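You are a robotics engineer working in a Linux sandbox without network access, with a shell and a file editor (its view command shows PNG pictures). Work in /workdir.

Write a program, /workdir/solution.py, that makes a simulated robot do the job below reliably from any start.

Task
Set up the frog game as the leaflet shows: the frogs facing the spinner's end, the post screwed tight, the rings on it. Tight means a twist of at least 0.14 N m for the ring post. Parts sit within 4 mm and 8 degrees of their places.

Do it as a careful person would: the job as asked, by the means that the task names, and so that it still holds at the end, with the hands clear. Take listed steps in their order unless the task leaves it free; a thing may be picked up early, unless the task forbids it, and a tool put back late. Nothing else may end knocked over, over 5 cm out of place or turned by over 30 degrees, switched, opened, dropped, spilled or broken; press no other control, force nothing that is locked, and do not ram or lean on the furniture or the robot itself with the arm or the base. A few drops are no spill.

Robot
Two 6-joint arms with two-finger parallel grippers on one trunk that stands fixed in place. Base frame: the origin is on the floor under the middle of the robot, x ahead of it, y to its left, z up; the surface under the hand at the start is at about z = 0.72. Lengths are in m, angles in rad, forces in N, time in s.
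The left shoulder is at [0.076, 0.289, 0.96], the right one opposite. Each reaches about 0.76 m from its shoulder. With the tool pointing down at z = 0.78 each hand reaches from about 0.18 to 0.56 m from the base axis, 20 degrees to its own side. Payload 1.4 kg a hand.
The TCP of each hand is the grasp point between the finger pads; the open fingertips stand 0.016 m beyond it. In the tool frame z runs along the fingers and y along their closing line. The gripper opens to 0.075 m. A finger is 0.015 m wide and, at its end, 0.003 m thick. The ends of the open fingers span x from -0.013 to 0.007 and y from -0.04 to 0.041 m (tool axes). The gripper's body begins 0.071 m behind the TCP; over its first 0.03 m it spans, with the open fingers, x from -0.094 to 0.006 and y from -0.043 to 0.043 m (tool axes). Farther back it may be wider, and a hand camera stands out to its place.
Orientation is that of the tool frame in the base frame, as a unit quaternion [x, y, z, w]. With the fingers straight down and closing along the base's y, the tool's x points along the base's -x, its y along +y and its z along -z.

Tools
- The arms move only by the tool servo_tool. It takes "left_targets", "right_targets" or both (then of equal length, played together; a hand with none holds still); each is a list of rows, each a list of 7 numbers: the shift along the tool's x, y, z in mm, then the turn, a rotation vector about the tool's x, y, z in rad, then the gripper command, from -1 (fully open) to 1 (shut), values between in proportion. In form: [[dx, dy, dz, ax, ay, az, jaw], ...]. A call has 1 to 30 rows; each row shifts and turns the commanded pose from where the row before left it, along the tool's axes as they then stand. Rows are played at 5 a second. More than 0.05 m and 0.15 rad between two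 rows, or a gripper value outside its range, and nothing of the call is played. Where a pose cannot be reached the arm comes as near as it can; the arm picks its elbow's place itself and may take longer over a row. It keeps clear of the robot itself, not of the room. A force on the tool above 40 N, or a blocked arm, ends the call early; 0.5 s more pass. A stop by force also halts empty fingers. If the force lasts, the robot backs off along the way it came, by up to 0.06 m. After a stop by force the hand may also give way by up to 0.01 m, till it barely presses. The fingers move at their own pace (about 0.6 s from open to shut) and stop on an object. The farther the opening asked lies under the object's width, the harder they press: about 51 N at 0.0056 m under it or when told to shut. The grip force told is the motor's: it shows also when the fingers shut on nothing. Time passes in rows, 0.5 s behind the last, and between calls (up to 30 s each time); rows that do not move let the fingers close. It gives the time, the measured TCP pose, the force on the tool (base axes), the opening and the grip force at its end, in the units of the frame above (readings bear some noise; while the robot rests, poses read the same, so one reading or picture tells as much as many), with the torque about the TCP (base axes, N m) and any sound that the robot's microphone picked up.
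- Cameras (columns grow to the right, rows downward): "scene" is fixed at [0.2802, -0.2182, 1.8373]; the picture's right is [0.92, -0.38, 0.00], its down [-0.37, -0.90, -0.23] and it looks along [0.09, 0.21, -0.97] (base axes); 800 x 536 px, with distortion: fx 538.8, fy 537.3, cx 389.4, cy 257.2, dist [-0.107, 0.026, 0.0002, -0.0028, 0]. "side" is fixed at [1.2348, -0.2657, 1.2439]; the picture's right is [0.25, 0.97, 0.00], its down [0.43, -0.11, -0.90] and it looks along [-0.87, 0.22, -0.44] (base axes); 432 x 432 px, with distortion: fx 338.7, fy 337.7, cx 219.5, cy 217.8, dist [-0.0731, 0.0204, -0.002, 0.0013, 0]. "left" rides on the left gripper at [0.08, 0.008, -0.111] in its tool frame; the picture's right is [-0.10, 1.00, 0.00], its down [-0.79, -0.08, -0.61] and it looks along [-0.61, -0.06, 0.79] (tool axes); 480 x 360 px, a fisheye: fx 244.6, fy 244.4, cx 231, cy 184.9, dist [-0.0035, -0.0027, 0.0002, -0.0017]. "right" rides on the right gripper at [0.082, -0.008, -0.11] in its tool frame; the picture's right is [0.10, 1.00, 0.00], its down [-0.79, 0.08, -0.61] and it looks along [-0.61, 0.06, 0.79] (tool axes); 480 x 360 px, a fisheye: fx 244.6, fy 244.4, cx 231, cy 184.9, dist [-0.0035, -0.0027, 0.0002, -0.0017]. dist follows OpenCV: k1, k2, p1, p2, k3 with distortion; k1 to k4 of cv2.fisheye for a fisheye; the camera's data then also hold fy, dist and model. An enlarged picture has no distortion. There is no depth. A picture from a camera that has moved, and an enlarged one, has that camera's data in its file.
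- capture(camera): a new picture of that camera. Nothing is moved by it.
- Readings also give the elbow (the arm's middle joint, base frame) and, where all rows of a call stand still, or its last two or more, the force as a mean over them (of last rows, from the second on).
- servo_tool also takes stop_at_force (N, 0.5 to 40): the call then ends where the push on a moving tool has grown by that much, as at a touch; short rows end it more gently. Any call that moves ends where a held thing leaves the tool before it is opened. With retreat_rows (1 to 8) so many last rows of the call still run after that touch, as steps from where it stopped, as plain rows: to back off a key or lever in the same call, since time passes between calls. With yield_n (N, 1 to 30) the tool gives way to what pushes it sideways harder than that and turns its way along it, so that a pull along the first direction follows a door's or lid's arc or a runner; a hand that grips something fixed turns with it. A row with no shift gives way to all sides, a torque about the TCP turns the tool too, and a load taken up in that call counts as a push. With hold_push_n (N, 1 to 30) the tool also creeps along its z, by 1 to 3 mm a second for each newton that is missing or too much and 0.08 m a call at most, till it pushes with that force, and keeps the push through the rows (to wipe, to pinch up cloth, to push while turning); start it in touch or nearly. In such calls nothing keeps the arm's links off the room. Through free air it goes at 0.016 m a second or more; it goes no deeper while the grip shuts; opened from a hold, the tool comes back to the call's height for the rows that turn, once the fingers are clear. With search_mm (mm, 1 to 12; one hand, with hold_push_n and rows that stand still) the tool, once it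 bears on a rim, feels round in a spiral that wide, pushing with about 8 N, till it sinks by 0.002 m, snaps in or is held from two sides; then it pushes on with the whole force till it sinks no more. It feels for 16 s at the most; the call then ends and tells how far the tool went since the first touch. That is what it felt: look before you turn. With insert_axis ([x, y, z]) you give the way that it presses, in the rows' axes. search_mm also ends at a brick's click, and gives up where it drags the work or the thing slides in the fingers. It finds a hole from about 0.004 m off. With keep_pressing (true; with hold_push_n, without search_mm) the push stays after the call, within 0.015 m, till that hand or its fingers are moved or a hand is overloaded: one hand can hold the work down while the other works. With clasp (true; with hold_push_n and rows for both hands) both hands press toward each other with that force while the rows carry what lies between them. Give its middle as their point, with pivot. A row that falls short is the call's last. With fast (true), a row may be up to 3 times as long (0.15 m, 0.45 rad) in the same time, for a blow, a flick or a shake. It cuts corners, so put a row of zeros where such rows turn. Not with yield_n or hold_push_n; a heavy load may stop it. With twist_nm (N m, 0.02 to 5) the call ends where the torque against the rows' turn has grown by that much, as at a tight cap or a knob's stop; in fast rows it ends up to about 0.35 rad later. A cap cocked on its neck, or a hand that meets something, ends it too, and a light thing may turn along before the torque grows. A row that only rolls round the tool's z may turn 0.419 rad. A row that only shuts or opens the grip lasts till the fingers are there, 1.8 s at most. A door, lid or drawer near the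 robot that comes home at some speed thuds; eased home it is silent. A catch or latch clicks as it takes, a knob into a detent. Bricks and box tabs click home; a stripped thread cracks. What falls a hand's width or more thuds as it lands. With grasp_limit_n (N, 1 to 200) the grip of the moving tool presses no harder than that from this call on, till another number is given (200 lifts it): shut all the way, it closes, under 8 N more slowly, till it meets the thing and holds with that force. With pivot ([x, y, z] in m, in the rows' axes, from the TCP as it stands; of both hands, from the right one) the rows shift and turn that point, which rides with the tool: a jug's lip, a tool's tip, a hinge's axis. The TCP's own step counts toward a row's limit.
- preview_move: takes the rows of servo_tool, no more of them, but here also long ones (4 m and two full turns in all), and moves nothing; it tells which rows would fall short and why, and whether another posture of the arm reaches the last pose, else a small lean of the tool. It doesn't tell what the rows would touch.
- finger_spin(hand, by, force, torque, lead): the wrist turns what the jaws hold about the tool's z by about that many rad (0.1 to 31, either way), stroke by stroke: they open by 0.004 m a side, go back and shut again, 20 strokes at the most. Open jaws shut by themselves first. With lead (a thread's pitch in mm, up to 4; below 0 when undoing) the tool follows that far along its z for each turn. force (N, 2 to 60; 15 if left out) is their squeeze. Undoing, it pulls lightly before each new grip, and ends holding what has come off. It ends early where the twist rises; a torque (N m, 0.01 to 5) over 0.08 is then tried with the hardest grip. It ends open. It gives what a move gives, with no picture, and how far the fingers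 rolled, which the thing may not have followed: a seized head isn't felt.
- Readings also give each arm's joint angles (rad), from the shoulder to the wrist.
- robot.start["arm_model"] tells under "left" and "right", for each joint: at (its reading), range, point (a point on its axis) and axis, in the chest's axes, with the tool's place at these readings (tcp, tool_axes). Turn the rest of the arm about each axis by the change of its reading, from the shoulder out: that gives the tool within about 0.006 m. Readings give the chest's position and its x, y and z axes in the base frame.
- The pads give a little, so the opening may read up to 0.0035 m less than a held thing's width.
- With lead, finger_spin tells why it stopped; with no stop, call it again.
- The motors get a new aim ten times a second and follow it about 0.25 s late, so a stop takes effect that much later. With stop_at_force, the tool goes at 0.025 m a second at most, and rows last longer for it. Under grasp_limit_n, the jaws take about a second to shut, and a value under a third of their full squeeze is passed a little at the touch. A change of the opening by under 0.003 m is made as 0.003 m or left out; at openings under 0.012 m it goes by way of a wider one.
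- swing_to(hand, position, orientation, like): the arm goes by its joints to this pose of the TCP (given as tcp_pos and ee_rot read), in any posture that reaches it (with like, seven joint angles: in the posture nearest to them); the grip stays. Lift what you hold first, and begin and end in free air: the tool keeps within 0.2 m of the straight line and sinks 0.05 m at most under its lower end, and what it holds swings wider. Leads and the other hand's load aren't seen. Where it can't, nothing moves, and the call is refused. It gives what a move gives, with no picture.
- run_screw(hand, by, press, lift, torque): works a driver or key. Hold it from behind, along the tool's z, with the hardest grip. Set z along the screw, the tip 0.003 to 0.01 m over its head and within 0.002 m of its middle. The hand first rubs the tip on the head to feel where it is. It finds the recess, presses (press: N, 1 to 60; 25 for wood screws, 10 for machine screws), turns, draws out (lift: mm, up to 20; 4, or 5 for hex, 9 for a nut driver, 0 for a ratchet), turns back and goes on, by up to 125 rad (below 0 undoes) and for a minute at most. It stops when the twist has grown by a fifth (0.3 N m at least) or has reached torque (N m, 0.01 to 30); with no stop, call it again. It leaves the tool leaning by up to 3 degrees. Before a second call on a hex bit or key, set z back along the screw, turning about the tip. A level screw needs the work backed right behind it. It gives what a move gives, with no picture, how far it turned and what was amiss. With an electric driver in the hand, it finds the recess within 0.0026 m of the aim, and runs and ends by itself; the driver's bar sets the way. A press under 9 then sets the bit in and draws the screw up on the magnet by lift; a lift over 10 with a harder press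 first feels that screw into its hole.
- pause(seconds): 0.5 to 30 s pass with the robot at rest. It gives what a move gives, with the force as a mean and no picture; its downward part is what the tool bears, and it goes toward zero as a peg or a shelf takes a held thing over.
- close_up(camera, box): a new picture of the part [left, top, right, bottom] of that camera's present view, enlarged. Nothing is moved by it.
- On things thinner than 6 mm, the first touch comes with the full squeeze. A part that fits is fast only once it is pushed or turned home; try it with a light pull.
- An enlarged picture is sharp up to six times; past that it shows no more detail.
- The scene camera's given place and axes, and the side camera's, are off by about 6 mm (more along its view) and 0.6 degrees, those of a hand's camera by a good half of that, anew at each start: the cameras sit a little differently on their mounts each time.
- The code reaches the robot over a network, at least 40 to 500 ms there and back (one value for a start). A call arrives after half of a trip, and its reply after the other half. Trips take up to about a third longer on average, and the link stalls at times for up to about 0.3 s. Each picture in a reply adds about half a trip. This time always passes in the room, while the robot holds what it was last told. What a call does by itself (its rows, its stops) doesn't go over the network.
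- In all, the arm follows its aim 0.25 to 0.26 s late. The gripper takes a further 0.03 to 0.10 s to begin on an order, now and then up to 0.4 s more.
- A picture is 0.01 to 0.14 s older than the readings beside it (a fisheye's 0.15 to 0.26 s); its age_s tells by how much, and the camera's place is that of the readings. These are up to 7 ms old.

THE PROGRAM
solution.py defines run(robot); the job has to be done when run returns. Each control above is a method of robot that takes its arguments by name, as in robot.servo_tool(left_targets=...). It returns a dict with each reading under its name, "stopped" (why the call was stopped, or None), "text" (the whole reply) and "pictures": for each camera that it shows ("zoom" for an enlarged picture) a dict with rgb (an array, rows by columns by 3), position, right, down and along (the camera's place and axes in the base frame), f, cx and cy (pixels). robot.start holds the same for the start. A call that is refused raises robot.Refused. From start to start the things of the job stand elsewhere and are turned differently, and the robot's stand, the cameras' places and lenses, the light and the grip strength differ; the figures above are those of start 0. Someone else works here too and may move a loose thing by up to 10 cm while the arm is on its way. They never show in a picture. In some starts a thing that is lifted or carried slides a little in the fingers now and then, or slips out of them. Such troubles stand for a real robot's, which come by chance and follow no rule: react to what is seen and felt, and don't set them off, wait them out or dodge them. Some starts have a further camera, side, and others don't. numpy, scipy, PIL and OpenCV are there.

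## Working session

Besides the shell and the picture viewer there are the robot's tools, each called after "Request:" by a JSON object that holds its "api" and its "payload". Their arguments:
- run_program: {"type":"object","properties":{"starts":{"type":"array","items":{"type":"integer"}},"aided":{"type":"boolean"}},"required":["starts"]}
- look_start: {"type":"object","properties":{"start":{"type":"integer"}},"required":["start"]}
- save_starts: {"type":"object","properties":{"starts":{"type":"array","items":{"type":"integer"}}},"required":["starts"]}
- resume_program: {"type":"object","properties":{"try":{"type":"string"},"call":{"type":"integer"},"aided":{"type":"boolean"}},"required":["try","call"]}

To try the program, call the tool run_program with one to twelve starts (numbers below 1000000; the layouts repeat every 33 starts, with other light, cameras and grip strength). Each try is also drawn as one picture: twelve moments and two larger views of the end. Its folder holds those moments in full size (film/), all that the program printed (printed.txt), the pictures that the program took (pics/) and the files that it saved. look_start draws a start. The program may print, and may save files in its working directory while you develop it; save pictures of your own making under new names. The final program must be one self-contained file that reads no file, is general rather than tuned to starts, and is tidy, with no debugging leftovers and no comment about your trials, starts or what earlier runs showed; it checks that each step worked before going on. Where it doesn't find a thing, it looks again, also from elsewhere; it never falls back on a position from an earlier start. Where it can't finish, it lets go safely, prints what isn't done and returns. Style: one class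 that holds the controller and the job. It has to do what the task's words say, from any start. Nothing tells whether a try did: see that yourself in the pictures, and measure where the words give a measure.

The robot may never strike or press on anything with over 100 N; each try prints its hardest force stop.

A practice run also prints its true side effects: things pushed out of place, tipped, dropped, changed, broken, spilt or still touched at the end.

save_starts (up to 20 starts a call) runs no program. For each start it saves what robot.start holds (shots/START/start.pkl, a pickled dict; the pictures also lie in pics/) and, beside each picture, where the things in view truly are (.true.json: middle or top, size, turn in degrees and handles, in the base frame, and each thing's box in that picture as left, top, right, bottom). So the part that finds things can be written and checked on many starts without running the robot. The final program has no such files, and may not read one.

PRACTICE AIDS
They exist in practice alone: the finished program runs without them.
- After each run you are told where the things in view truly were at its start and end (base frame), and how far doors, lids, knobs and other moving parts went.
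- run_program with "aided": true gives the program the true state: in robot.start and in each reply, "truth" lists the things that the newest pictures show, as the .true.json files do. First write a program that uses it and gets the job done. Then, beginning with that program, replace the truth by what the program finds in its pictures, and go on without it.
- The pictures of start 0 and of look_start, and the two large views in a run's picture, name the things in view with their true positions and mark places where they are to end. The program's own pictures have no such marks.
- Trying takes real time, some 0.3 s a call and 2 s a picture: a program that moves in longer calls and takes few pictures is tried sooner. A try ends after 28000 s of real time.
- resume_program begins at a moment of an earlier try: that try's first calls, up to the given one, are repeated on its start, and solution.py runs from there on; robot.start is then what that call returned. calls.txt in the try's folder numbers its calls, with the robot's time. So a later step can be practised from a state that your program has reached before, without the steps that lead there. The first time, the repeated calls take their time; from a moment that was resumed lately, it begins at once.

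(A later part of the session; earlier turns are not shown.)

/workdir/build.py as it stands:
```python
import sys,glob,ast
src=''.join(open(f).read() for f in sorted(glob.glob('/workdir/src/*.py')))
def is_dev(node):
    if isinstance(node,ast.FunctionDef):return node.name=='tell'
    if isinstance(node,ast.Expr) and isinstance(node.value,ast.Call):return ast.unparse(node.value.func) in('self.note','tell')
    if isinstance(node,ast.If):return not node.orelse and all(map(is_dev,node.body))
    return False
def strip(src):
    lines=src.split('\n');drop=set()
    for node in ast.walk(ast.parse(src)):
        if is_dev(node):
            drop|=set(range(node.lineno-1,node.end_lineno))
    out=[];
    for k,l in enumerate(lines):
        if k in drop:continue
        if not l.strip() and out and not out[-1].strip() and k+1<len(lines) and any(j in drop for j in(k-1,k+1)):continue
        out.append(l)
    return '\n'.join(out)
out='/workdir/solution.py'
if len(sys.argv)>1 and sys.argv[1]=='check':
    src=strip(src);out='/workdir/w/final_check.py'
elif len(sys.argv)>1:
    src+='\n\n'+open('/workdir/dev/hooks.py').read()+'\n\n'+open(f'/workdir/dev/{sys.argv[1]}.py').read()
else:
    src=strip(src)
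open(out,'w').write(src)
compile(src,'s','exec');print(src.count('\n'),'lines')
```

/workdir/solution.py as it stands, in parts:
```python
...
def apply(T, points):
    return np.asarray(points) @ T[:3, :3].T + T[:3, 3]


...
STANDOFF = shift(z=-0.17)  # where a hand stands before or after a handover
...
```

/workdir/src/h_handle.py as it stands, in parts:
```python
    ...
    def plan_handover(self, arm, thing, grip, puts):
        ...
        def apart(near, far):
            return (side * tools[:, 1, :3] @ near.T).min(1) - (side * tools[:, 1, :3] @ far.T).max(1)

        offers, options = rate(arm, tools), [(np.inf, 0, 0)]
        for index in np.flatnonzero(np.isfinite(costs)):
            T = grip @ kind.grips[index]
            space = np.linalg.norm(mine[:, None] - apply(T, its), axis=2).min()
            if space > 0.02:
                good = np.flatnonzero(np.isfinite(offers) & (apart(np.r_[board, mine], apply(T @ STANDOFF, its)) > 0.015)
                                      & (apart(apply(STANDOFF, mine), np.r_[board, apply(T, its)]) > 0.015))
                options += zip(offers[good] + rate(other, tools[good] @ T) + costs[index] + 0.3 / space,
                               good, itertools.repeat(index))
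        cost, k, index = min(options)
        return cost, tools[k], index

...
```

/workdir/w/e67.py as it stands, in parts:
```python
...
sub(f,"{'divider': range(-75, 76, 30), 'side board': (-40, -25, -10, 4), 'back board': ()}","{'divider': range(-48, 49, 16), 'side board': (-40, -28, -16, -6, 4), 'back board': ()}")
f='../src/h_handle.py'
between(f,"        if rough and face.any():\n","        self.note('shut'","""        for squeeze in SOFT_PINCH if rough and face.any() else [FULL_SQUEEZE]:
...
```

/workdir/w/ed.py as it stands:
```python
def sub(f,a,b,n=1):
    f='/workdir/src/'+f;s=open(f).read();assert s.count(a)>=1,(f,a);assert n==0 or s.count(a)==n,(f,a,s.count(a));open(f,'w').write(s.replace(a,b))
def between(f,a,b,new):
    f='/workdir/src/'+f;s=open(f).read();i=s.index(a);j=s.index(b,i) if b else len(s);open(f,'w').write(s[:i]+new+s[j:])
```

```bash
cd /workdir/w; cat > e68.py <<'EOF'
from ed import *
sub('../src/h_handle.py','''                good = np.flatnonzero(np.isfinite(offers) & (apart(np.r_[board, mine], apply(T @ STANDOFF, its)) > 0.015)
                                      & (apart(apply(STANDOFF, mine), np.r_[board, apply(T, its)]) > 0.015))
''','''                before = apart(np.r_[board, mine], apply(T @ STANDOFF, its))
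                after = apart(apply(STANDOFF, mine), np.r_[board, apply(T, its)])
                good = np.flatnonzero(np.isfinite(offers) & (np.minimum(before, after) > 0.015))
''')
EOF
python3 e68.py; cd ..; cp -r src old/src_066; python3 build.py p3; grep -n "^STOP" solution.py
```

```text
2575 lines
2560:STOP=19
```

Request:
{"api": "run_program", "payload": {"starts": [26,27,28,29,30,31,32,45,46,47,56,57]}}

```text
start 26: the program ran to its end; ended at 1085 s after 562 calls; force stops 0; side effects: none; picture: runs/066_start26/film.png
truly, at the start (base frame, m): green game deck middle [0.507, 0.363, 0.76], turned -82.0 degrees; blue lane divider middle [0.571, -0.128, 0.748], turned 3.0 degrees; red side board middle [0.575, -0.204, 0.763], turned 3.0 degrees; blue lane divider middle [0.573, -0.166, 0.748], turned 3.0 degrees; red side board middle [0.577, -0.242, 0.763], turned 3.0 degrees; yellow back board middle [0.579, -0.279, 0.783], turned 3.0 degrees; game leg middle [0.322, 0.403, 0.77], turned -81.0 degrees; game leg middle [0.33, 0.352, 0.77], turned -81.0 degrees; game leg middle [0.339, 0.301, 0.77], turned -81.0 degrees; game leg middle [0.347, 0.25, 0.77], turned -81.0 degrees; large brass frog middle [0.407, -0.134, 0.749], turned -123.0 degrees; small brass frog middle [0.425, -0.328, 0.742], turned -51.0 degrees; small brass frog middle [0.355, -0.271, 0.742], turned 11.0 degrees; paddle spinner middle [0.368, -0.397, 0.73], turned -48.0 degrees; brass throwing ring middle [0.298, -0.131, 0.724], turned -42.0 degrees; brass throwing ring middle [0.309, -0.211, 0.724], turned -88.0 degrees
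truly, at the end (base frame, m): green game deck middle [0.454, 0.049, 0.823], turned -90.0 degrees; blue lane divider middle [0.454, 0.017, 0.752], turned 0.0 degrees; red side board middle [0.455, -0.054, 0.85], turned 0.0 degrees; blue lane divider middle [0.454, 0.082, 0.752], turned 0.0 degrees; red side board middle [0.455, 0.152, 0.85], turned 0.0 degrees; yellow back board middle [0.539, 0.05, 0.87], turned 90.0 degrees; game leg middle [0.371, -0.054, 0.775], turned 90.0 degrees; game leg middle [0.372, 0.152, 0.775], turned 90.0 degrees; game leg middle [0.538, -0.054, 0.775], turned 0.0 degrees; game leg middle [0.538, 0.152, 0.775], turned 0.0 degrees; large brass frog middle [0.49, 0.049, 0.842], turned -89.0 degrees; small brass frog middle [0.494, 0.109, 0.835], turned -90.0 degrees; small brass frog middle [0.494, -0.011, 0.835], turned -90.0 degrees; paddle spinner middle [0.407, 0.049, 0.832], turned -90.0 degrees; brass throwing ring middle [0.327, -0.035, 0.757], turned -17.0 degrees; brass throwing ring middle [0.327, -0.035, 0.748], turned -37.0 degrees
DONE

start 27: the program ran to its end; ended at 1475 s after 698 calls; force stops 0; side effects: none; picture: runs/066_start27/film.png
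truly, at the start (base frame, m): green game deck middle [0.504, 0.518, 0.76], turned -95.0 degrees; blue lane divider middle [0.564, 0.047, 0.748], turned 1.0 degrees; red side board middle [0.566, -0.029, 0.763], turned 1.0 degrees; blue lane divider middle [0.565, 0.009, 0.748], turned 1.0 degrees; red side board middle [0.566, -0.067, 0.763], turned 1.0 degrees; yellow back board middle [0.567, -0.105, 0.783], turned 1.0 degrees; game leg middle [0.34, 0.562, 0.77], turned -96.0 degrees; game leg middle [0.335, 0.51, 0.77], turned -96.0 degrees; game leg middle [0.329, 0.459, 0.77], turned -96.0 degrees; game leg middle [0.324, 0.407, 0.77], turned -96.0 degrees; large brass frog middle [0.393, -0.021, 0.749], turned -144.0 degrees; small brass frog middle [0.425, -0.169, 0.742], turned 179.0 degrees; small brass frog middle [0.341, -0.204, 0.742], turned 147.0 degrees; paddle spinner middle [0.609, 0.116, 0.73], turned 49.0 degrees; brass throwing ring middle [0.314, 0.033, 0.724], turned 108.0 degrees; brass throwing ring middle [0.607, -0.186, 0.724], turned -34.0 degrees
truly, at the end (base frame, m): green game deck middle [0.439, 0.207, 0.823], turned -96.0 degrees; blue lane divider middle [0.442, 0.239, 0.752], turned -6.0 degrees; red side board middle [0.45, 0.31, 0.85], turned -7.0 degrees; blue lane divider middle [0.436, 0.176, 0.752], turned -7.0 degrees; red side board middle [0.426, 0.105, 0.85], turned -6.0 degrees; yellow back board middle [0.523, 0.198, 0.87], turned 84.0 degrees; game leg middle [0.369, 0.319, 0.775], turned -6.0 degrees; game leg middle [0.345, 0.115, 0.775], turned 173.0 degrees; game leg middle [0.534, 0.301, 0.775], turned -97.0 degrees; game leg middle [0.51, 0.096, 0.775], turned -96.0 degrees; large brass frog middle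 [0.474, 0.204, 0.842], turned -96.0 degrees; small brass frog middle [0.485, 0.263, 0.835], turned -96.0 degrees; small brass frog middle [0.472, 0.143, 0.835], turned -96.0 degrees; paddle spinner middle [0.39, 0.214, 0.832], turned 84.0 degrees; brass throwing ring middle [0.303, 0.138, 0.757], turned -33.0 degrees; brass throwing ring middle [0.303, 0.139, 0.775], turned -98.0 degrees
DONE

start 28: the program ran to its end; ended at 399 s after 205 calls; force stops 0; side effects: none; picture: runs/066_start28/film.png
truly, at the start (base frame, m): green game deck middle [0.545, 0.319, 0.76], turned -93.0 degrees; blue lane divider middle [0.54, -0.192, 0.748], turned -4.0 degrees; red side board middle [0.535, -0.268, 0.763], turned -4.0 degrees; blue lane divider middle [0.537, -0.23, 0.748], turned -4.0 degrees; red side board middle [0.532, -0.306, 0.763], turned -4.0 degrees; yellow back board middle [0.529, -0.344, 0.783], turned -4.0 degrees; game leg middle [0.39, 0.335, 0.77], turned -95.0 degrees; game leg middle [0.385, 0.284, 0.77], turned -95.0 degrees; game leg middle [0.38, 0.232, 0.77], turned -95.0 degrees; game leg middle [0.376, 0.18, 0.77], turned -95.0 degrees; large brass frog middle [0.353, -0.203, 0.749], turned 90.0 degrees; small brass frog middle [0.395, -0.371, 0.742], turned -12.0 degrees; small brass frog middle [0.315, -0.117, 0.742], turned 87.0 degrees; paddle spinner middle [0.765, -0.353, 0.73], turned 137.0 degrees; brass throwing ring middle [0.36, -0.279, 0.724], turned 168.0 degrees; brass throwing ring middle [0.545, -0.411, 0.724], turned 95.0 degrees
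truly, at the end (base frame, m): green game deck middle [0.545, 0.319, 0.76], turned -93.0 degrees; blue lane divider middle [0.49, -0.019, 0.752], turned -7.0 degrees; red side board middle [0.535, -0.268, 0.763], turned -4.0 degrees; blue lane divider middle [0.498, 0.045, 0.752], turned -7.0 degrees; red side board middle [0.532, -0.306, 0.763], turned -4.0 degrees; yellow back board middle [0.529, -0.344, 0.783], turned -4.0 degrees; game leg middle [0.4, -0.079, 0.775], turned -96.0 degrees; game leg middle [0.424, 0.126, 0.775], turned 84.0 degrees; game leg middle [0.565, -0.099, 0.775], turned 173.0 degrees; game leg middle [0.589, 0.106, 0.775], turned -97.0 degrees; large brass frog middle [0.353, -0.203, 0.749], turned 90.0 degrees; small brass frog middle [0.395, -0.371, 0.742], turned -12.0 degrees; small brass frog middle [0.315, -0.117, 0.742], turned 87.0 degrees; paddle spinner middle [0.765, -0.353, 0.73], turned 137.0 degrees; brass throwing ring middle [0.36, -0.279, 0.724], turned 168.0 degrees; brass throwing ring middle [0.545, -0.411, 0.724], turned 95.0 degrees
FAILED no way was found to take the post to its place

start 29: the program ran to its end; ended at 1164 s after 575 calls; force stops 0; side effects: none; picture: runs/066_start29/film.png
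truly, at the start (base frame, m): green game deck middle [0.562, 0.327, 0.76], turned -93.0 degrees; blue lane divider middle [0.564, -0.119, 0.748], turned -8.0 degrees; red side board middle [0.553, -0.194, 0.763], turned -8.0 degrees; blue lane divider middle [0.559, -0.157, 0.748], turned -8.0 degrees; red side board middle [0.548, -0.232, 0.763], turned -8.0 degrees; yellow back board middle [0.542, -0.269, 0.783], turned -8.0 degrees; game leg middle [0.377, 0.409, 0.77], turned -96.0 degrees; game leg middle [0.372, 0.358, 0.77], turned -96.0 degrees; game leg middle [0.367, 0.306, 0.77], turned -96.0 degrees; game leg middle [0.361, 0.254, 0.77], turned -96.0 degrees; large brass frog middle [0.393, -0.13, 0.749], turned -123.0 degrees; small brass frog middle [0.42, -0.278, 0.742], turned -99.0 degrees; small brass frog middle [0.318, -0.174, 0.742], turned 111.0 degrees; paddle spinner middle [0.351, -0.32, 0.73], turned -159.0 degrees; brass throwing ring middle [0.32, 0.054, 0.724], turned 32.0 degrees; brass throwing ring middle [0.741, -0.331, 0.724], turned 3.0 degrees
truly, at the end (base frame, m): green game deck middle [0.494, 0.042, 0.823], turned -92.0 degrees; blue lane divider middle [0.491, 0.01, 0.752], turned -3.0 degrees; red side board middle [0.499, 0.145, 0.85], turned -2.0 degrees; blue lane divider middle [0.495, 0.074, 0.752], turned -3.0 degrees; red side board middle [0.489, -0.061, 0.85], turned -2.0 degrees; yellow back board middle [0.579, 0.038, 0.87], turned 88.0 degrees; game leg middle [0.58, 0.142, 0.775], turned -93.0 degrees; game leg middle [0.405, -0.057, 0.775], turned -92.0 degrees; game leg middle [0.414, 0.149, 0.775], turned 87.0 degrees; game leg middle [0.571, -0.065, 0.775], turned 178.0 degrees; large brass frog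 middle [0.53, 0.04, 0.842], turned -93.0 degrees; small brass frog middle [0.536, 0.1, 0.835], turned -93.0 degrees; small brass frog middle [0.531, -0.02, 0.835], turned -92.0 degrees; paddle spinner middle [0.446, 0.044, 0.832], turned -92.0 degrees; brass throwing ring middle [0.361, -0.037, 0.766], turned 28.0 degrees; brass throwing ring middle [0.361, -0.037, 0.775], turned 40.0 degrees
DONE

start 30: the program ran to its end; ended at 1902 s after 818 calls; force stops 0; side effects: rana deck is still touched; rana back is still touched; picture: runs/066_start30/film.png
truly, at the start (base frame, m): green game deck middle [0.596, 0.424, 0.76], turned -91.0 degrees; blue lane divider middle [0.653, -0.013, 0.748], turned 5.0 degrees; red side board middle [0.659, -0.088, 0.763], turned 5.0 degrees; blue lane divider middle [0.656, -0.051, 0.748], turned 5.0 degrees; red side board middle [0.663, -0.126, 0.763], turned 5.0 degrees; yellow back board middle [0.666, -0.164, 0.783], turned 5.0 degrees; game leg middle [0.382, 0.522, 0.77], turned -83.0 degrees; game leg middle [0.388, 0.47, 0.77], turned -83.0 degrees; game leg middle [0.394, 0.419, 0.77], turned -83.0 degrees; game leg middle [0.401, 0.367, 0.77], turned -83.0 degrees; large brass frog middle [0.521, -0.081, 0.749], turned -164.0 degrees; small brass frog middle [0.399, -0.287, 0.742], turned -65.0 degrees; small brass frog middle [0.568, -0.298, 0.742], turned 158.0 degrees; paddle spinner middle [0.511, -0.205, 0.73], turned 172.0 degrees; brass throwing ring middle [0.503, -0.281, 0.724], turned 67.0 degrees; brass throwing ring middle [0.393, -0.114, 0.724], turned -130.0 degrees
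truly, at the end (base frame, m): green game deck middle [0.52, 0.138, 0.823], turned -87.0 degrees; blue lane divider middle [0.518, 0.169, 0.752], turned 3.0 degrees; red side board middle [0.659, -0.088, 0.763], turned 5.0 degrees; blue lane divider middle [0.522, 0.105, 0.752], turned 3.0 degrees; red side board middle [0.662, -0.126, 0.763], turned 5.0 degrees; yellow back board middle [0.383, 0.005, 0.801], turned 5.0 degrees; game leg middle [0.609, 0.039, 0.775], turned -87.0 degrees; game leg middle [0.432, 0.236, 0.775], turned 93.0 degrees; game leg middle [0.443, 0.03, 0.775], turned -87.0 degrees; game leg middle [0.598, 0.245, 0.775], turned -87.0 degrees; large brass frog middle [0.556, 0.14, 0.842], turned -86.0 degrees; small brass frog middle [0.556, 0.201, 0.835], turned -86.0 degrees; small brass frog middle [0.563, 0.081, 0.835], turned -87.0 degrees; paddle spinner middle [0.471, 0.136, 0.832], turned -86.0 degrees; brass throwing ring middle [0.503, -0.281, 0.724], turned 67.0 degrees; brass throwing ring middle [0.393, -0.114, 0.724], turned -130.0 degrees
FAILED many tries have failed

start 31: the program ran to its end; ended at 1344 s after 616 calls; force stops 0; side effects: none; picture: runs/066_start31/film.png
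truly, at the start (base frame, m): green game deck middle [0.538, 0.475, 0.76], turned -97.0 degrees; blue lane divider middle [0.575, -0.014, 0.748], turned 8.0 degrees; red side board middle [0.586, -0.089, 0.763], turned 8.0 degrees; blue lane divider middle [0.581, -0.051, 0.748], turned 8.0 degrees; red side board middle [0.592, -0.126, 0.763], turned 8.0 degrees; yellow back board middle [0.597, -0.164, 0.783], turned 8.0 degrees; game leg middle [0.344, 0.487, 0.77], turned -95.0 degrees; game leg middle [0.339, 0.436, 0.77], turned -95.0 degrees; game leg middle [0.335, 0.384, 0.77], turned -95.0 degrees; game leg middle [0.331, 0.332, 0.77], turned -95.0 degrees; large brass frog middle [0.498, -0.231, 0.749], turned 89.0 degrees; small brass frog middle [0.718, -0.199, 0.742], turned 172.0 degrees; small brass frog middle [0.406, -0.181, 0.742], turned -81.0 degrees; paddle spinner middle [0.596, -0.247, 0.73], turned -153.0 degrees; brass throwing ring middle [0.353, -0.109, 0.724], turned 26.0 degrees; brass throwing ring middle [0.338, -0.019, 0.724], turned 139.0 degrees
truly, at the end (base frame, m): green game deck middle [0.481, 0.153, 0.823], turned -98.0 degrees; blue lane divider middle [0.486, 0.184, 0.752], turned -8.0 degrees; red side board middle [0.495, 0.255, 0.85], turned -8.0 degrees; blue lane divider middle [0.478, 0.121, 0.752], turned -8.0 degrees; red side board middle [0.466, 0.051, 0.85], turned -8.0 degrees; yellow back board middle [0.566, 0.142, 0.87], turned 82.0 degrees; game leg middle [0.414, 0.266, 0.775], turned 82.0 degrees; game leg middle [0.55, 0.039, 0.775], turned 172.0 degrees; game leg middle [0.579, 0.243, 0.775], turned 172.0 degrees; game leg middle [0.386, 0.062, 0.775], turned -98.0 degrees; large brass frog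 middle [0.517, 0.148, 0.842], turned -98.0 degrees; small brass frog middle [0.512, 0.089, 0.835], turned -98.0 degrees; small brass frog middle [0.529, 0.207, 0.835], turned -98.0 degrees; paddle spinner middle [0.434, 0.16, 0.832], turned -98.0 degrees; brass throwing ring middle [0.345, 0.087, 0.757], turned 51.0 degrees; brass throwing ring middle [0.343, 0.086, 0.766], turned 155.0 degrees
DONE

start 32: the program ran to its end; ended at 1192 s after 639 calls; force stops 0; side effects: none; picture: runs/066_start32/film.png
truly, at the start (base frame, m): green game deck middle [0.477, 0.419, 0.76], turned -80.0 degrees; blue lane divider middle [0.535, -0.082, 0.748], turned -5.0 degrees; red side board middle [0.527, -0.158, 0.763], turned -5.0 degrees; blue lane divider middle [0.531, -0.12, 0.748], turned -5.0 degrees; red side board middle [0.524, -0.195, 0.763], turned -5.0 degrees; yellow back board middle [0.52, -0.233, 0.783], turned -5.0 degrees; game leg middle [0.301, 0.45, 0.77], turned -98.0 degrees; game leg middle [0.294, 0.399, 0.77], turned -98.0 degrees; game leg middle [0.287, 0.347, 0.77], turned -98.0 degrees; game leg middle [0.28, 0.296, 0.77], turned -98.0 degrees; large brass frog middle [0.62, 0.071, 0.749], turned 168.0 degrees; small brass frog middle [0.292, -0.068, 0.742], turned 5.0 degrees; small brass frog middle [0.511, -0.347, 0.742], turned -27.0 degrees; paddle spinner middle [0.367, -0.163, 0.73], turned -19.0 degrees; brass throwing ring middle [0.3, -0.204, 0.724], turned -141.0 degrees; brass throwing ring middle [0.731, -0.091, 0.724], turned 8.0 degrees
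truly, at the end (base frame, m): green game deck middle [0.454, 0.1, 0.823], turned -90.0 degrees; blue lane divider middle [0.454, 0.132, 0.752], turned 0.0 degrees; red side board middle [0.454, 0.203, 0.85], turned 0.0 degrees; blue lane divider middle [0.454, 0.068, 0.752], turned 0.0 degrees; red side board middle [0.452, -0.003, 0.85], turned 0.0 degrees; yellow back board middle [0.539, 0.099, 0.87], turned 90.0 degrees; game leg middle [0.538, 0.203, 0.775], turned 180.0 degrees; game leg middle [0.371, -0.003, 0.775], turned 180.0 degrees; game leg middle [0.537, -0.003, 0.775], turned 180.0 degrees; game leg middle [0.372, 0.203, 0.775], turned 180.0 degrees; large brass frog middle [0.49, 0.1, 0.842], turned -90.0 degrees; small brass frog middle [0.493, 0.16, 0.835], turned -91.0 degrees; small brass frog middle [0.494, 0.04, 0.835], turned -90.0 degrees; paddle spinner middle [0.405, 0.099, 0.832], turned -90.0 degrees; brass throwing ring middle [0.326, 0.015, 0.748], turned 60.0 degrees; brass throwing ring middle [0.731, -0.091, 0.724], turned 8.0 degrees
FAILED no way was found to take the ring to its place

start 45: the program ran to its end; ended at 1187 s after 564 calls; force stops 0; side effects: none; picture: runs/066_start45/film.png
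truly, at the start (base frame, m): green game deck middle [0.49, 0.43, 0.76], turned -90.0 degrees; blue lane divider middle [0.515, -0.096, 0.748], turned -4.0 degrees; red side board middle [0.509, -0.172, 0.763], turned -4.0 degrees; blue lane divider middle [0.512, -0.134, 0.748], turned -4.0 degrees; red side board middle [0.506, -0.21, 0.763], turned -4.0 degrees; yellow back board middle [0.504, -0.248, 0.783], turned -4.0 degrees; game leg middle [0.34, 0.414, 0.77], turned -102.0 degrees; game leg middle [0.329, 0.364, 0.77], turned -102.0 degrees; game leg middle [0.318, 0.313, 0.77], turned -102.0 degrees; game leg middle [0.307, 0.262, 0.77], turned -102.0 degrees; large brass frog middle [0.307, -0.08, 0.749], turned 145.0 degrees; small brass frog middle [0.381, -0.115, 0.742], turned 176.0 degrees; small brass frog middle [0.269, 0.064, 0.742], turned -95.0 degrees; paddle spinner middle [0.66, -0.32, 0.73], turned -84.0 degrees; brass throwing ring middle [0.295, -0.159, 0.724], turned 3.0 degrees; brass throwing ring middle [0.313, -0.263, 0.724], turned 100.0 degrees
truly, at the end (base frame, m): green game deck middle [0.454, 0.1, 0.823], turned -90.0 degrees; blue lane divider middle [0.455, 0.068, 0.752], turned 0.0 degrees; red side board middle [0.453, 0.203, 0.85], turned 0.0 degrees; blue lane divider middle [0.454, 0.132, 0.752], turned 0.0 degrees; red side board middle [0.452, -0.004, 0.85], turned 0.0 degrees; yellow back board middle [0.539, 0.099, 0.87], turned 90.0 degrees; game leg middle [0.538, 0.203, 0.775], turned -90.0 degrees; game leg middle [0.537, -0.003, 0.775], turned 180.0 degrees; game leg middle [0.371, -0.003, 0.775], turned 180.0 degrees; game leg middle [0.372, 0.203, 0.775], turned 180.0 degrees; large brass frog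 middle [0.489, 0.1, 0.842], turned -90.0 degrees; small brass frog middle [0.493, 0.16, 0.835], turned -90.0 degrees; small brass frog middle [0.493, 0.04, 0.835], turned -90.0 degrees; paddle spinner middle [0.405, 0.101, 0.832], turned -91.0 degrees; brass throwing ring middle [0.327, 0.016, 0.757], turned -146.0 degrees; brass throwing ring middle [0.326, 0.016, 0.748], turned -48.0 degrees
DONE

start 46: the program ran to its end; ended at 1132 s after 573 calls; force stops 0; side effects: none; picture: runs/066_start46/film.png
truly, at the start (base frame, m): green game deck middle [0.475, 0.466, 0.76], turned -84.0 degrees; blue lane divider middle [0.635, 0.018, 0.748], turned -17.0 degrees; red side board middle [0.612, -0.055, 0.763], turned -17.0 degrees; blue lane divider middle [0.624, -0.019, 0.748], turned -17.0 degrees; red side board middle [0.601, -0.091, 0.763], turned -17.0 degrees; yellow back board middle [0.59, -0.127, 0.783], turned -17.0 degrees; game leg middle [0.314, 0.537, 0.77], turned -89.0 degrees; game leg middle [0.315, 0.485, 0.77], turned -89.0 degrees; game leg middle [0.316, 0.433, 0.77], turned -89.0 degrees; game leg middle [0.317, 0.381, 0.77], turned -89.0 degrees; large brass frog middle [0.384, -0.174, 0.749], turned -95.0 degrees; small brass frog middle [0.391, -0.269, 0.742], turned 101.0 degrees; small brass frog middle [0.29, -0.079, 0.742], turned -1.0 degrees; paddle spinner middle [0.458, -0.225, 0.73], turned -43.0 degrees; brass throwing ring middle [0.34, -0.027, 0.724], turned -114.0 degrees; brass throwing ring middle [0.311, 0.039, 0.724], turned -147.0 degrees
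truly, at the end (base frame, m): green game deck middle [0.453, 0.2, 0.823], turned -90.0 degrees; blue lane divider middle [0.454, 0.231, 0.752], turned 0.0 degrees; red side board middle [0.453, 0.303, 0.85], turned 0.0 degrees; blue lane divider middle [0.453, 0.167, 0.752], turned 0.0 degrees; red side board middle [0.453, 0.097, 0.85], turned 0.0 degrees; yellow back board middle [0.538, 0.2, 0.87], turned 90.0 degrees; game leg middle [0.371, 0.303, 0.775], turned -90.0 degrees; game leg middle [0.537, 0.097, 0.775], turned 180.0 degrees; game leg middle [0.537, 0.303, 0.775], turned 180.0 degrees; game leg middle [0.371, 0.097, 0.775], turned 90.0 degrees; large brass frog middle [0.489, 0.201, 0.842], turned -90.0 degrees; small brass frog middle [0.493, 0.141, 0.835], turned -90.0 degrees; small brass frog middle [0.494, 0.26, 0.835], turned -90.0 degrees; paddle spinner middle [0.405, 0.2, 0.832], turned -90.0 degrees; brass throwing ring middle [0.327, 0.114, 0.757], turned 101.0 degrees; brass throwing ring middle [0.325, 0.115, 0.766], turned 58.0 degrees
DONE

start 47: the program ran to its end; ended at 1321 s after 606 calls; force stops 0; side effects: none; picture: runs/066_start47/film.png
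truly, at the start (base frame, m): green game deck middle [0.616, 0.357, 0.76], turned -88.0 degrees; blue lane divider middle [0.673, -0.121, 0.748], turned 7.0 degrees; red side board middle [0.682, -0.196, 0.763], turned 7.0 degrees; blue lane divider middle [0.677, -0.159, 0.748], turned 7.0 degrees; red side board middle [0.687, -0.234, 0.763], turned 7.0 degrees; yellow back board middle [0.691, -0.272, 0.783], turned 7.0 degrees; game leg middle [0.451, 0.379, 0.77], turned -102.0 degrees; game leg middle [0.441, 0.328, 0.77], turned -102.0 degrees; game leg middle [0.43, 0.277, 0.77], turned -102.0 degrees; game leg middle [0.42, 0.226, 0.77], turned -102.0 degrees; large brass frog middle [0.454, -0.137, 0.749], turned 89.0 degrees; small brass frog middle [0.557, -0.407, 0.742], turned 150.0 degrees; small brass frog middle [0.392, -0.373, 0.742], turned 19.0 degrees; paddle spinner middle [0.456, -0.273, 0.73], turned 9.0 degrees; brass throwing ring middle [0.533, -0.17, 0.724], turned -101.0 degrees; brass throwing ring middle [0.379, -0.122, 0.724], turned -160.0 degrees
truly, at the end (base frame, m): green game deck middle [0.526, 0.03, 0.823], turned -93.0 degrees; blue lane divider middle [0.525, -0.001, 0.752], turned -3.0 degrees; red side board middle [0.52, -0.073, 0.85], turned -3.0 degrees; blue lane divider middle [0.529, 0.063, 0.752], turned -3.0 degrees; red side board middle [0.531, 0.132, 0.85], turned -3.0 degrees; yellow back board middle [0.611, 0.025, 0.87], turned 87.0 degrees; game leg middle [0.45, 0.138, 0.775], turned -93.0 degrees; game leg middle [0.438, -0.068, 0.775], turned -93.0 degrees; game leg middle [0.616, 0.128, 0.775], turned -93.0 degrees; game leg middle [0.604, -0.077, 0.775], turned 177.0 degrees; large brass frog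 middle [0.562, 0.028, 0.842], turned -94.0 degrees; small brass frog middle [0.563, -0.032, 0.835], turned -94.0 degrees; small brass frog middle [0.57, 0.087, 0.835], turned -92.0 degrees; paddle spinner middle [0.479, 0.033, 0.832], turned 86.0 degrees; brass throwing ring middle [0.394, -0.047, 0.775], turned -119.0 degrees; brass throwing ring middle [0.395, -0.046, 0.748], turned 57.0 degrees
DONE

start 56: the program ran to its end; ended at 1334 s after 668 calls; force stops 0; side effects: none; picture: runs/066_start56/film.png
truly, at the start (base frame, m): green game deck middle [0.555, 0.42, 0.76], turned -94.0 degrees; blue lane divider middle [0.67, -0.029, 0.748], turned -3.0 degrees; red side board middle [0.667, -0.105, 0.763], turned -3.0 degrees; blue lane divider middle [0.669, -0.067, 0.748], turned -3.0 degrees; red side board middle [0.665, -0.143, 0.763], turned -3.0 degrees; yellow back board middle [0.663, -0.181, 0.783], turned -3.0 degrees; game leg middle [0.365, 0.507, 0.77], turned -94.0 degrees; game leg middle [0.362, 0.455, 0.77], turned -94.0 degrees; game leg middle [0.358, 0.403, 0.77], turned -94.0 degrees; game leg middle [0.355, 0.351, 0.77], turned -94.0 degrees; large brass frog middle [0.498, -0.156, 0.749], turned -78.0 degrees; small brass frog middle [0.467, -0.234, 0.742], turned -64.0 degrees; small brass frog middle [0.752, -0.285, 0.742], turned 117.0 degrees; paddle spinner middle [0.383, -0.303, 0.73], turned 149.0 degrees; brass throwing ring middle [0.362, -0.107, 0.724], turned -144.0 degrees; brass throwing ring middle [0.424, -0.159, 0.724], turned -83.0 degrees
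truly, at the end (base frame, m): green game deck middle [0.471, 0.133, 0.823], turned -88.0 degrees; blue lane divider middle [0.471, 0.166, 0.752], turned 2.0 degrees; red side board middle [0.474, 0.03, 0.85], turned 2.0 degrees; blue lane divider middle [0.472, 0.102, 0.752], turned 2.0 degrees; red side board middle [0.468, 0.236, 0.85], turned 1.0 degrees; yellow back board middle [0.557, 0.135, 0.87], turned 92.0 degrees; game leg middle [0.558, 0.033, 0.775], turned -88.0 degrees; game leg middle [0.551, 0.239, 0.775], turned -88.0 degrees; game leg middle [0.385, 0.233, 0.775], turned 92.0 degrees; game leg middle [0.392, 0.028, 0.775], turned -88.0 degrees; large brass frog middle [0.508, 0.134, 0.842], turned -88.0 degrees; small brass frog middle [0.51, 0.194, 0.835], turned -88.0 degrees; small brass frog middle [0.513, 0.075, 0.835], turned -88.0 degrees; paddle spinner middle [0.423, 0.133, 0.832], turned 92.0 degrees; brass throwing ring middle [0.347, 0.044, 0.757], turned 69.0 degrees; brass throwing ring middle [0.346, 0.044, 0.766], turned 138.0 degrees
DONE

start 57: the program ran to its end; ended at 1408 s after 631 calls; force stops 0; side effects: none; picture: runs/066_start57/film.png
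truly, at the start (base frame, m): green game deck middle [0.559, 0.395, 0.76], turned -90.0 degrees; blue lane divider middle [0.537, -0.07, 0.748], turned 11.0 degrees; red side board middle [0.551, -0.145, 0.763], turned 11.0 degrees; blue lane divider middle [0.544, -0.108, 0.748], turned 11.0 degrees; red side board middle [0.558, -0.182, 0.763], turned 11.0 degrees; yellow back board middle [0.565, -0.22, 0.783], turned 11.0 degrees; game leg middle [0.382, 0.431, 0.77], turned -92.0 degrees; game leg middle [0.381, 0.379, 0.77], turned -92.0 degrees; game leg middle [0.379, 0.327, 0.77], turned -92.0 degrees; game leg middle [0.377, 0.275, 0.77], turned -92.0 degrees; large brass frog middle [0.401, -0.325, 0.749], turned -13.0 degrees; small brass frog middle [0.697, -0.032, 0.742], turned 34.0 degrees; small brass frog middle [0.397, -0.114, 0.742], turned -48.0 degrees; paddle spinner middle [0.693, -0.327, 0.73], turned 175.0 degrees; brass throwing ring middle [0.675, -0.154, 0.724], turned 159.0 degrees; brass throwing ring middle [0.434, -0.208, 0.724], turned 56.0 degrees
truly, at the end (base frame, m): green game deck middle [0.519, 0.088, 0.823], turned -90.0 degrees; blue lane divider middle [0.519, 0.057, 0.752], turned 0.0 degrees; red side board middle [0.518, -0.015, 0.85], turned 0.0 degrees; blue lane divider middle [0.519, 0.12, 0.752], turned 0.0 degrees; red side board middle [0.52, 0.191, 0.85], turned 0.0 degrees; yellow back board middle [0.604, 0.087, 0.87], turned 90.0 degrees; game leg middle [0.602, 0.191, 0.775], turned -90.0 degrees; game leg middle [0.603, -0.015, 0.775], turned -90.0 degrees; game leg middle [0.436, -0.014, 0.775], turned -90.0 degrees; game leg middle [0.436, 0.192, 0.775], turned -90.0 degrees; large brass frog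 middle [0.555, 0.087, 0.842], turned -91.0 degrees; small brass frog middle [0.559, 0.028, 0.835], turned -91.0 degrees; small brass frog middle [0.559, 0.148, 0.835], turned -90.0 degrees; paddle spinner middle [0.471, 0.09, 0.832], turned -90.0 degrees; brass throwing ring middle [0.391, 0.003, 0.775], turned 123.0 degrees; brass throwing ring middle [0.392, 0.004, 0.748], turned 101.0 degrees
DONE
```

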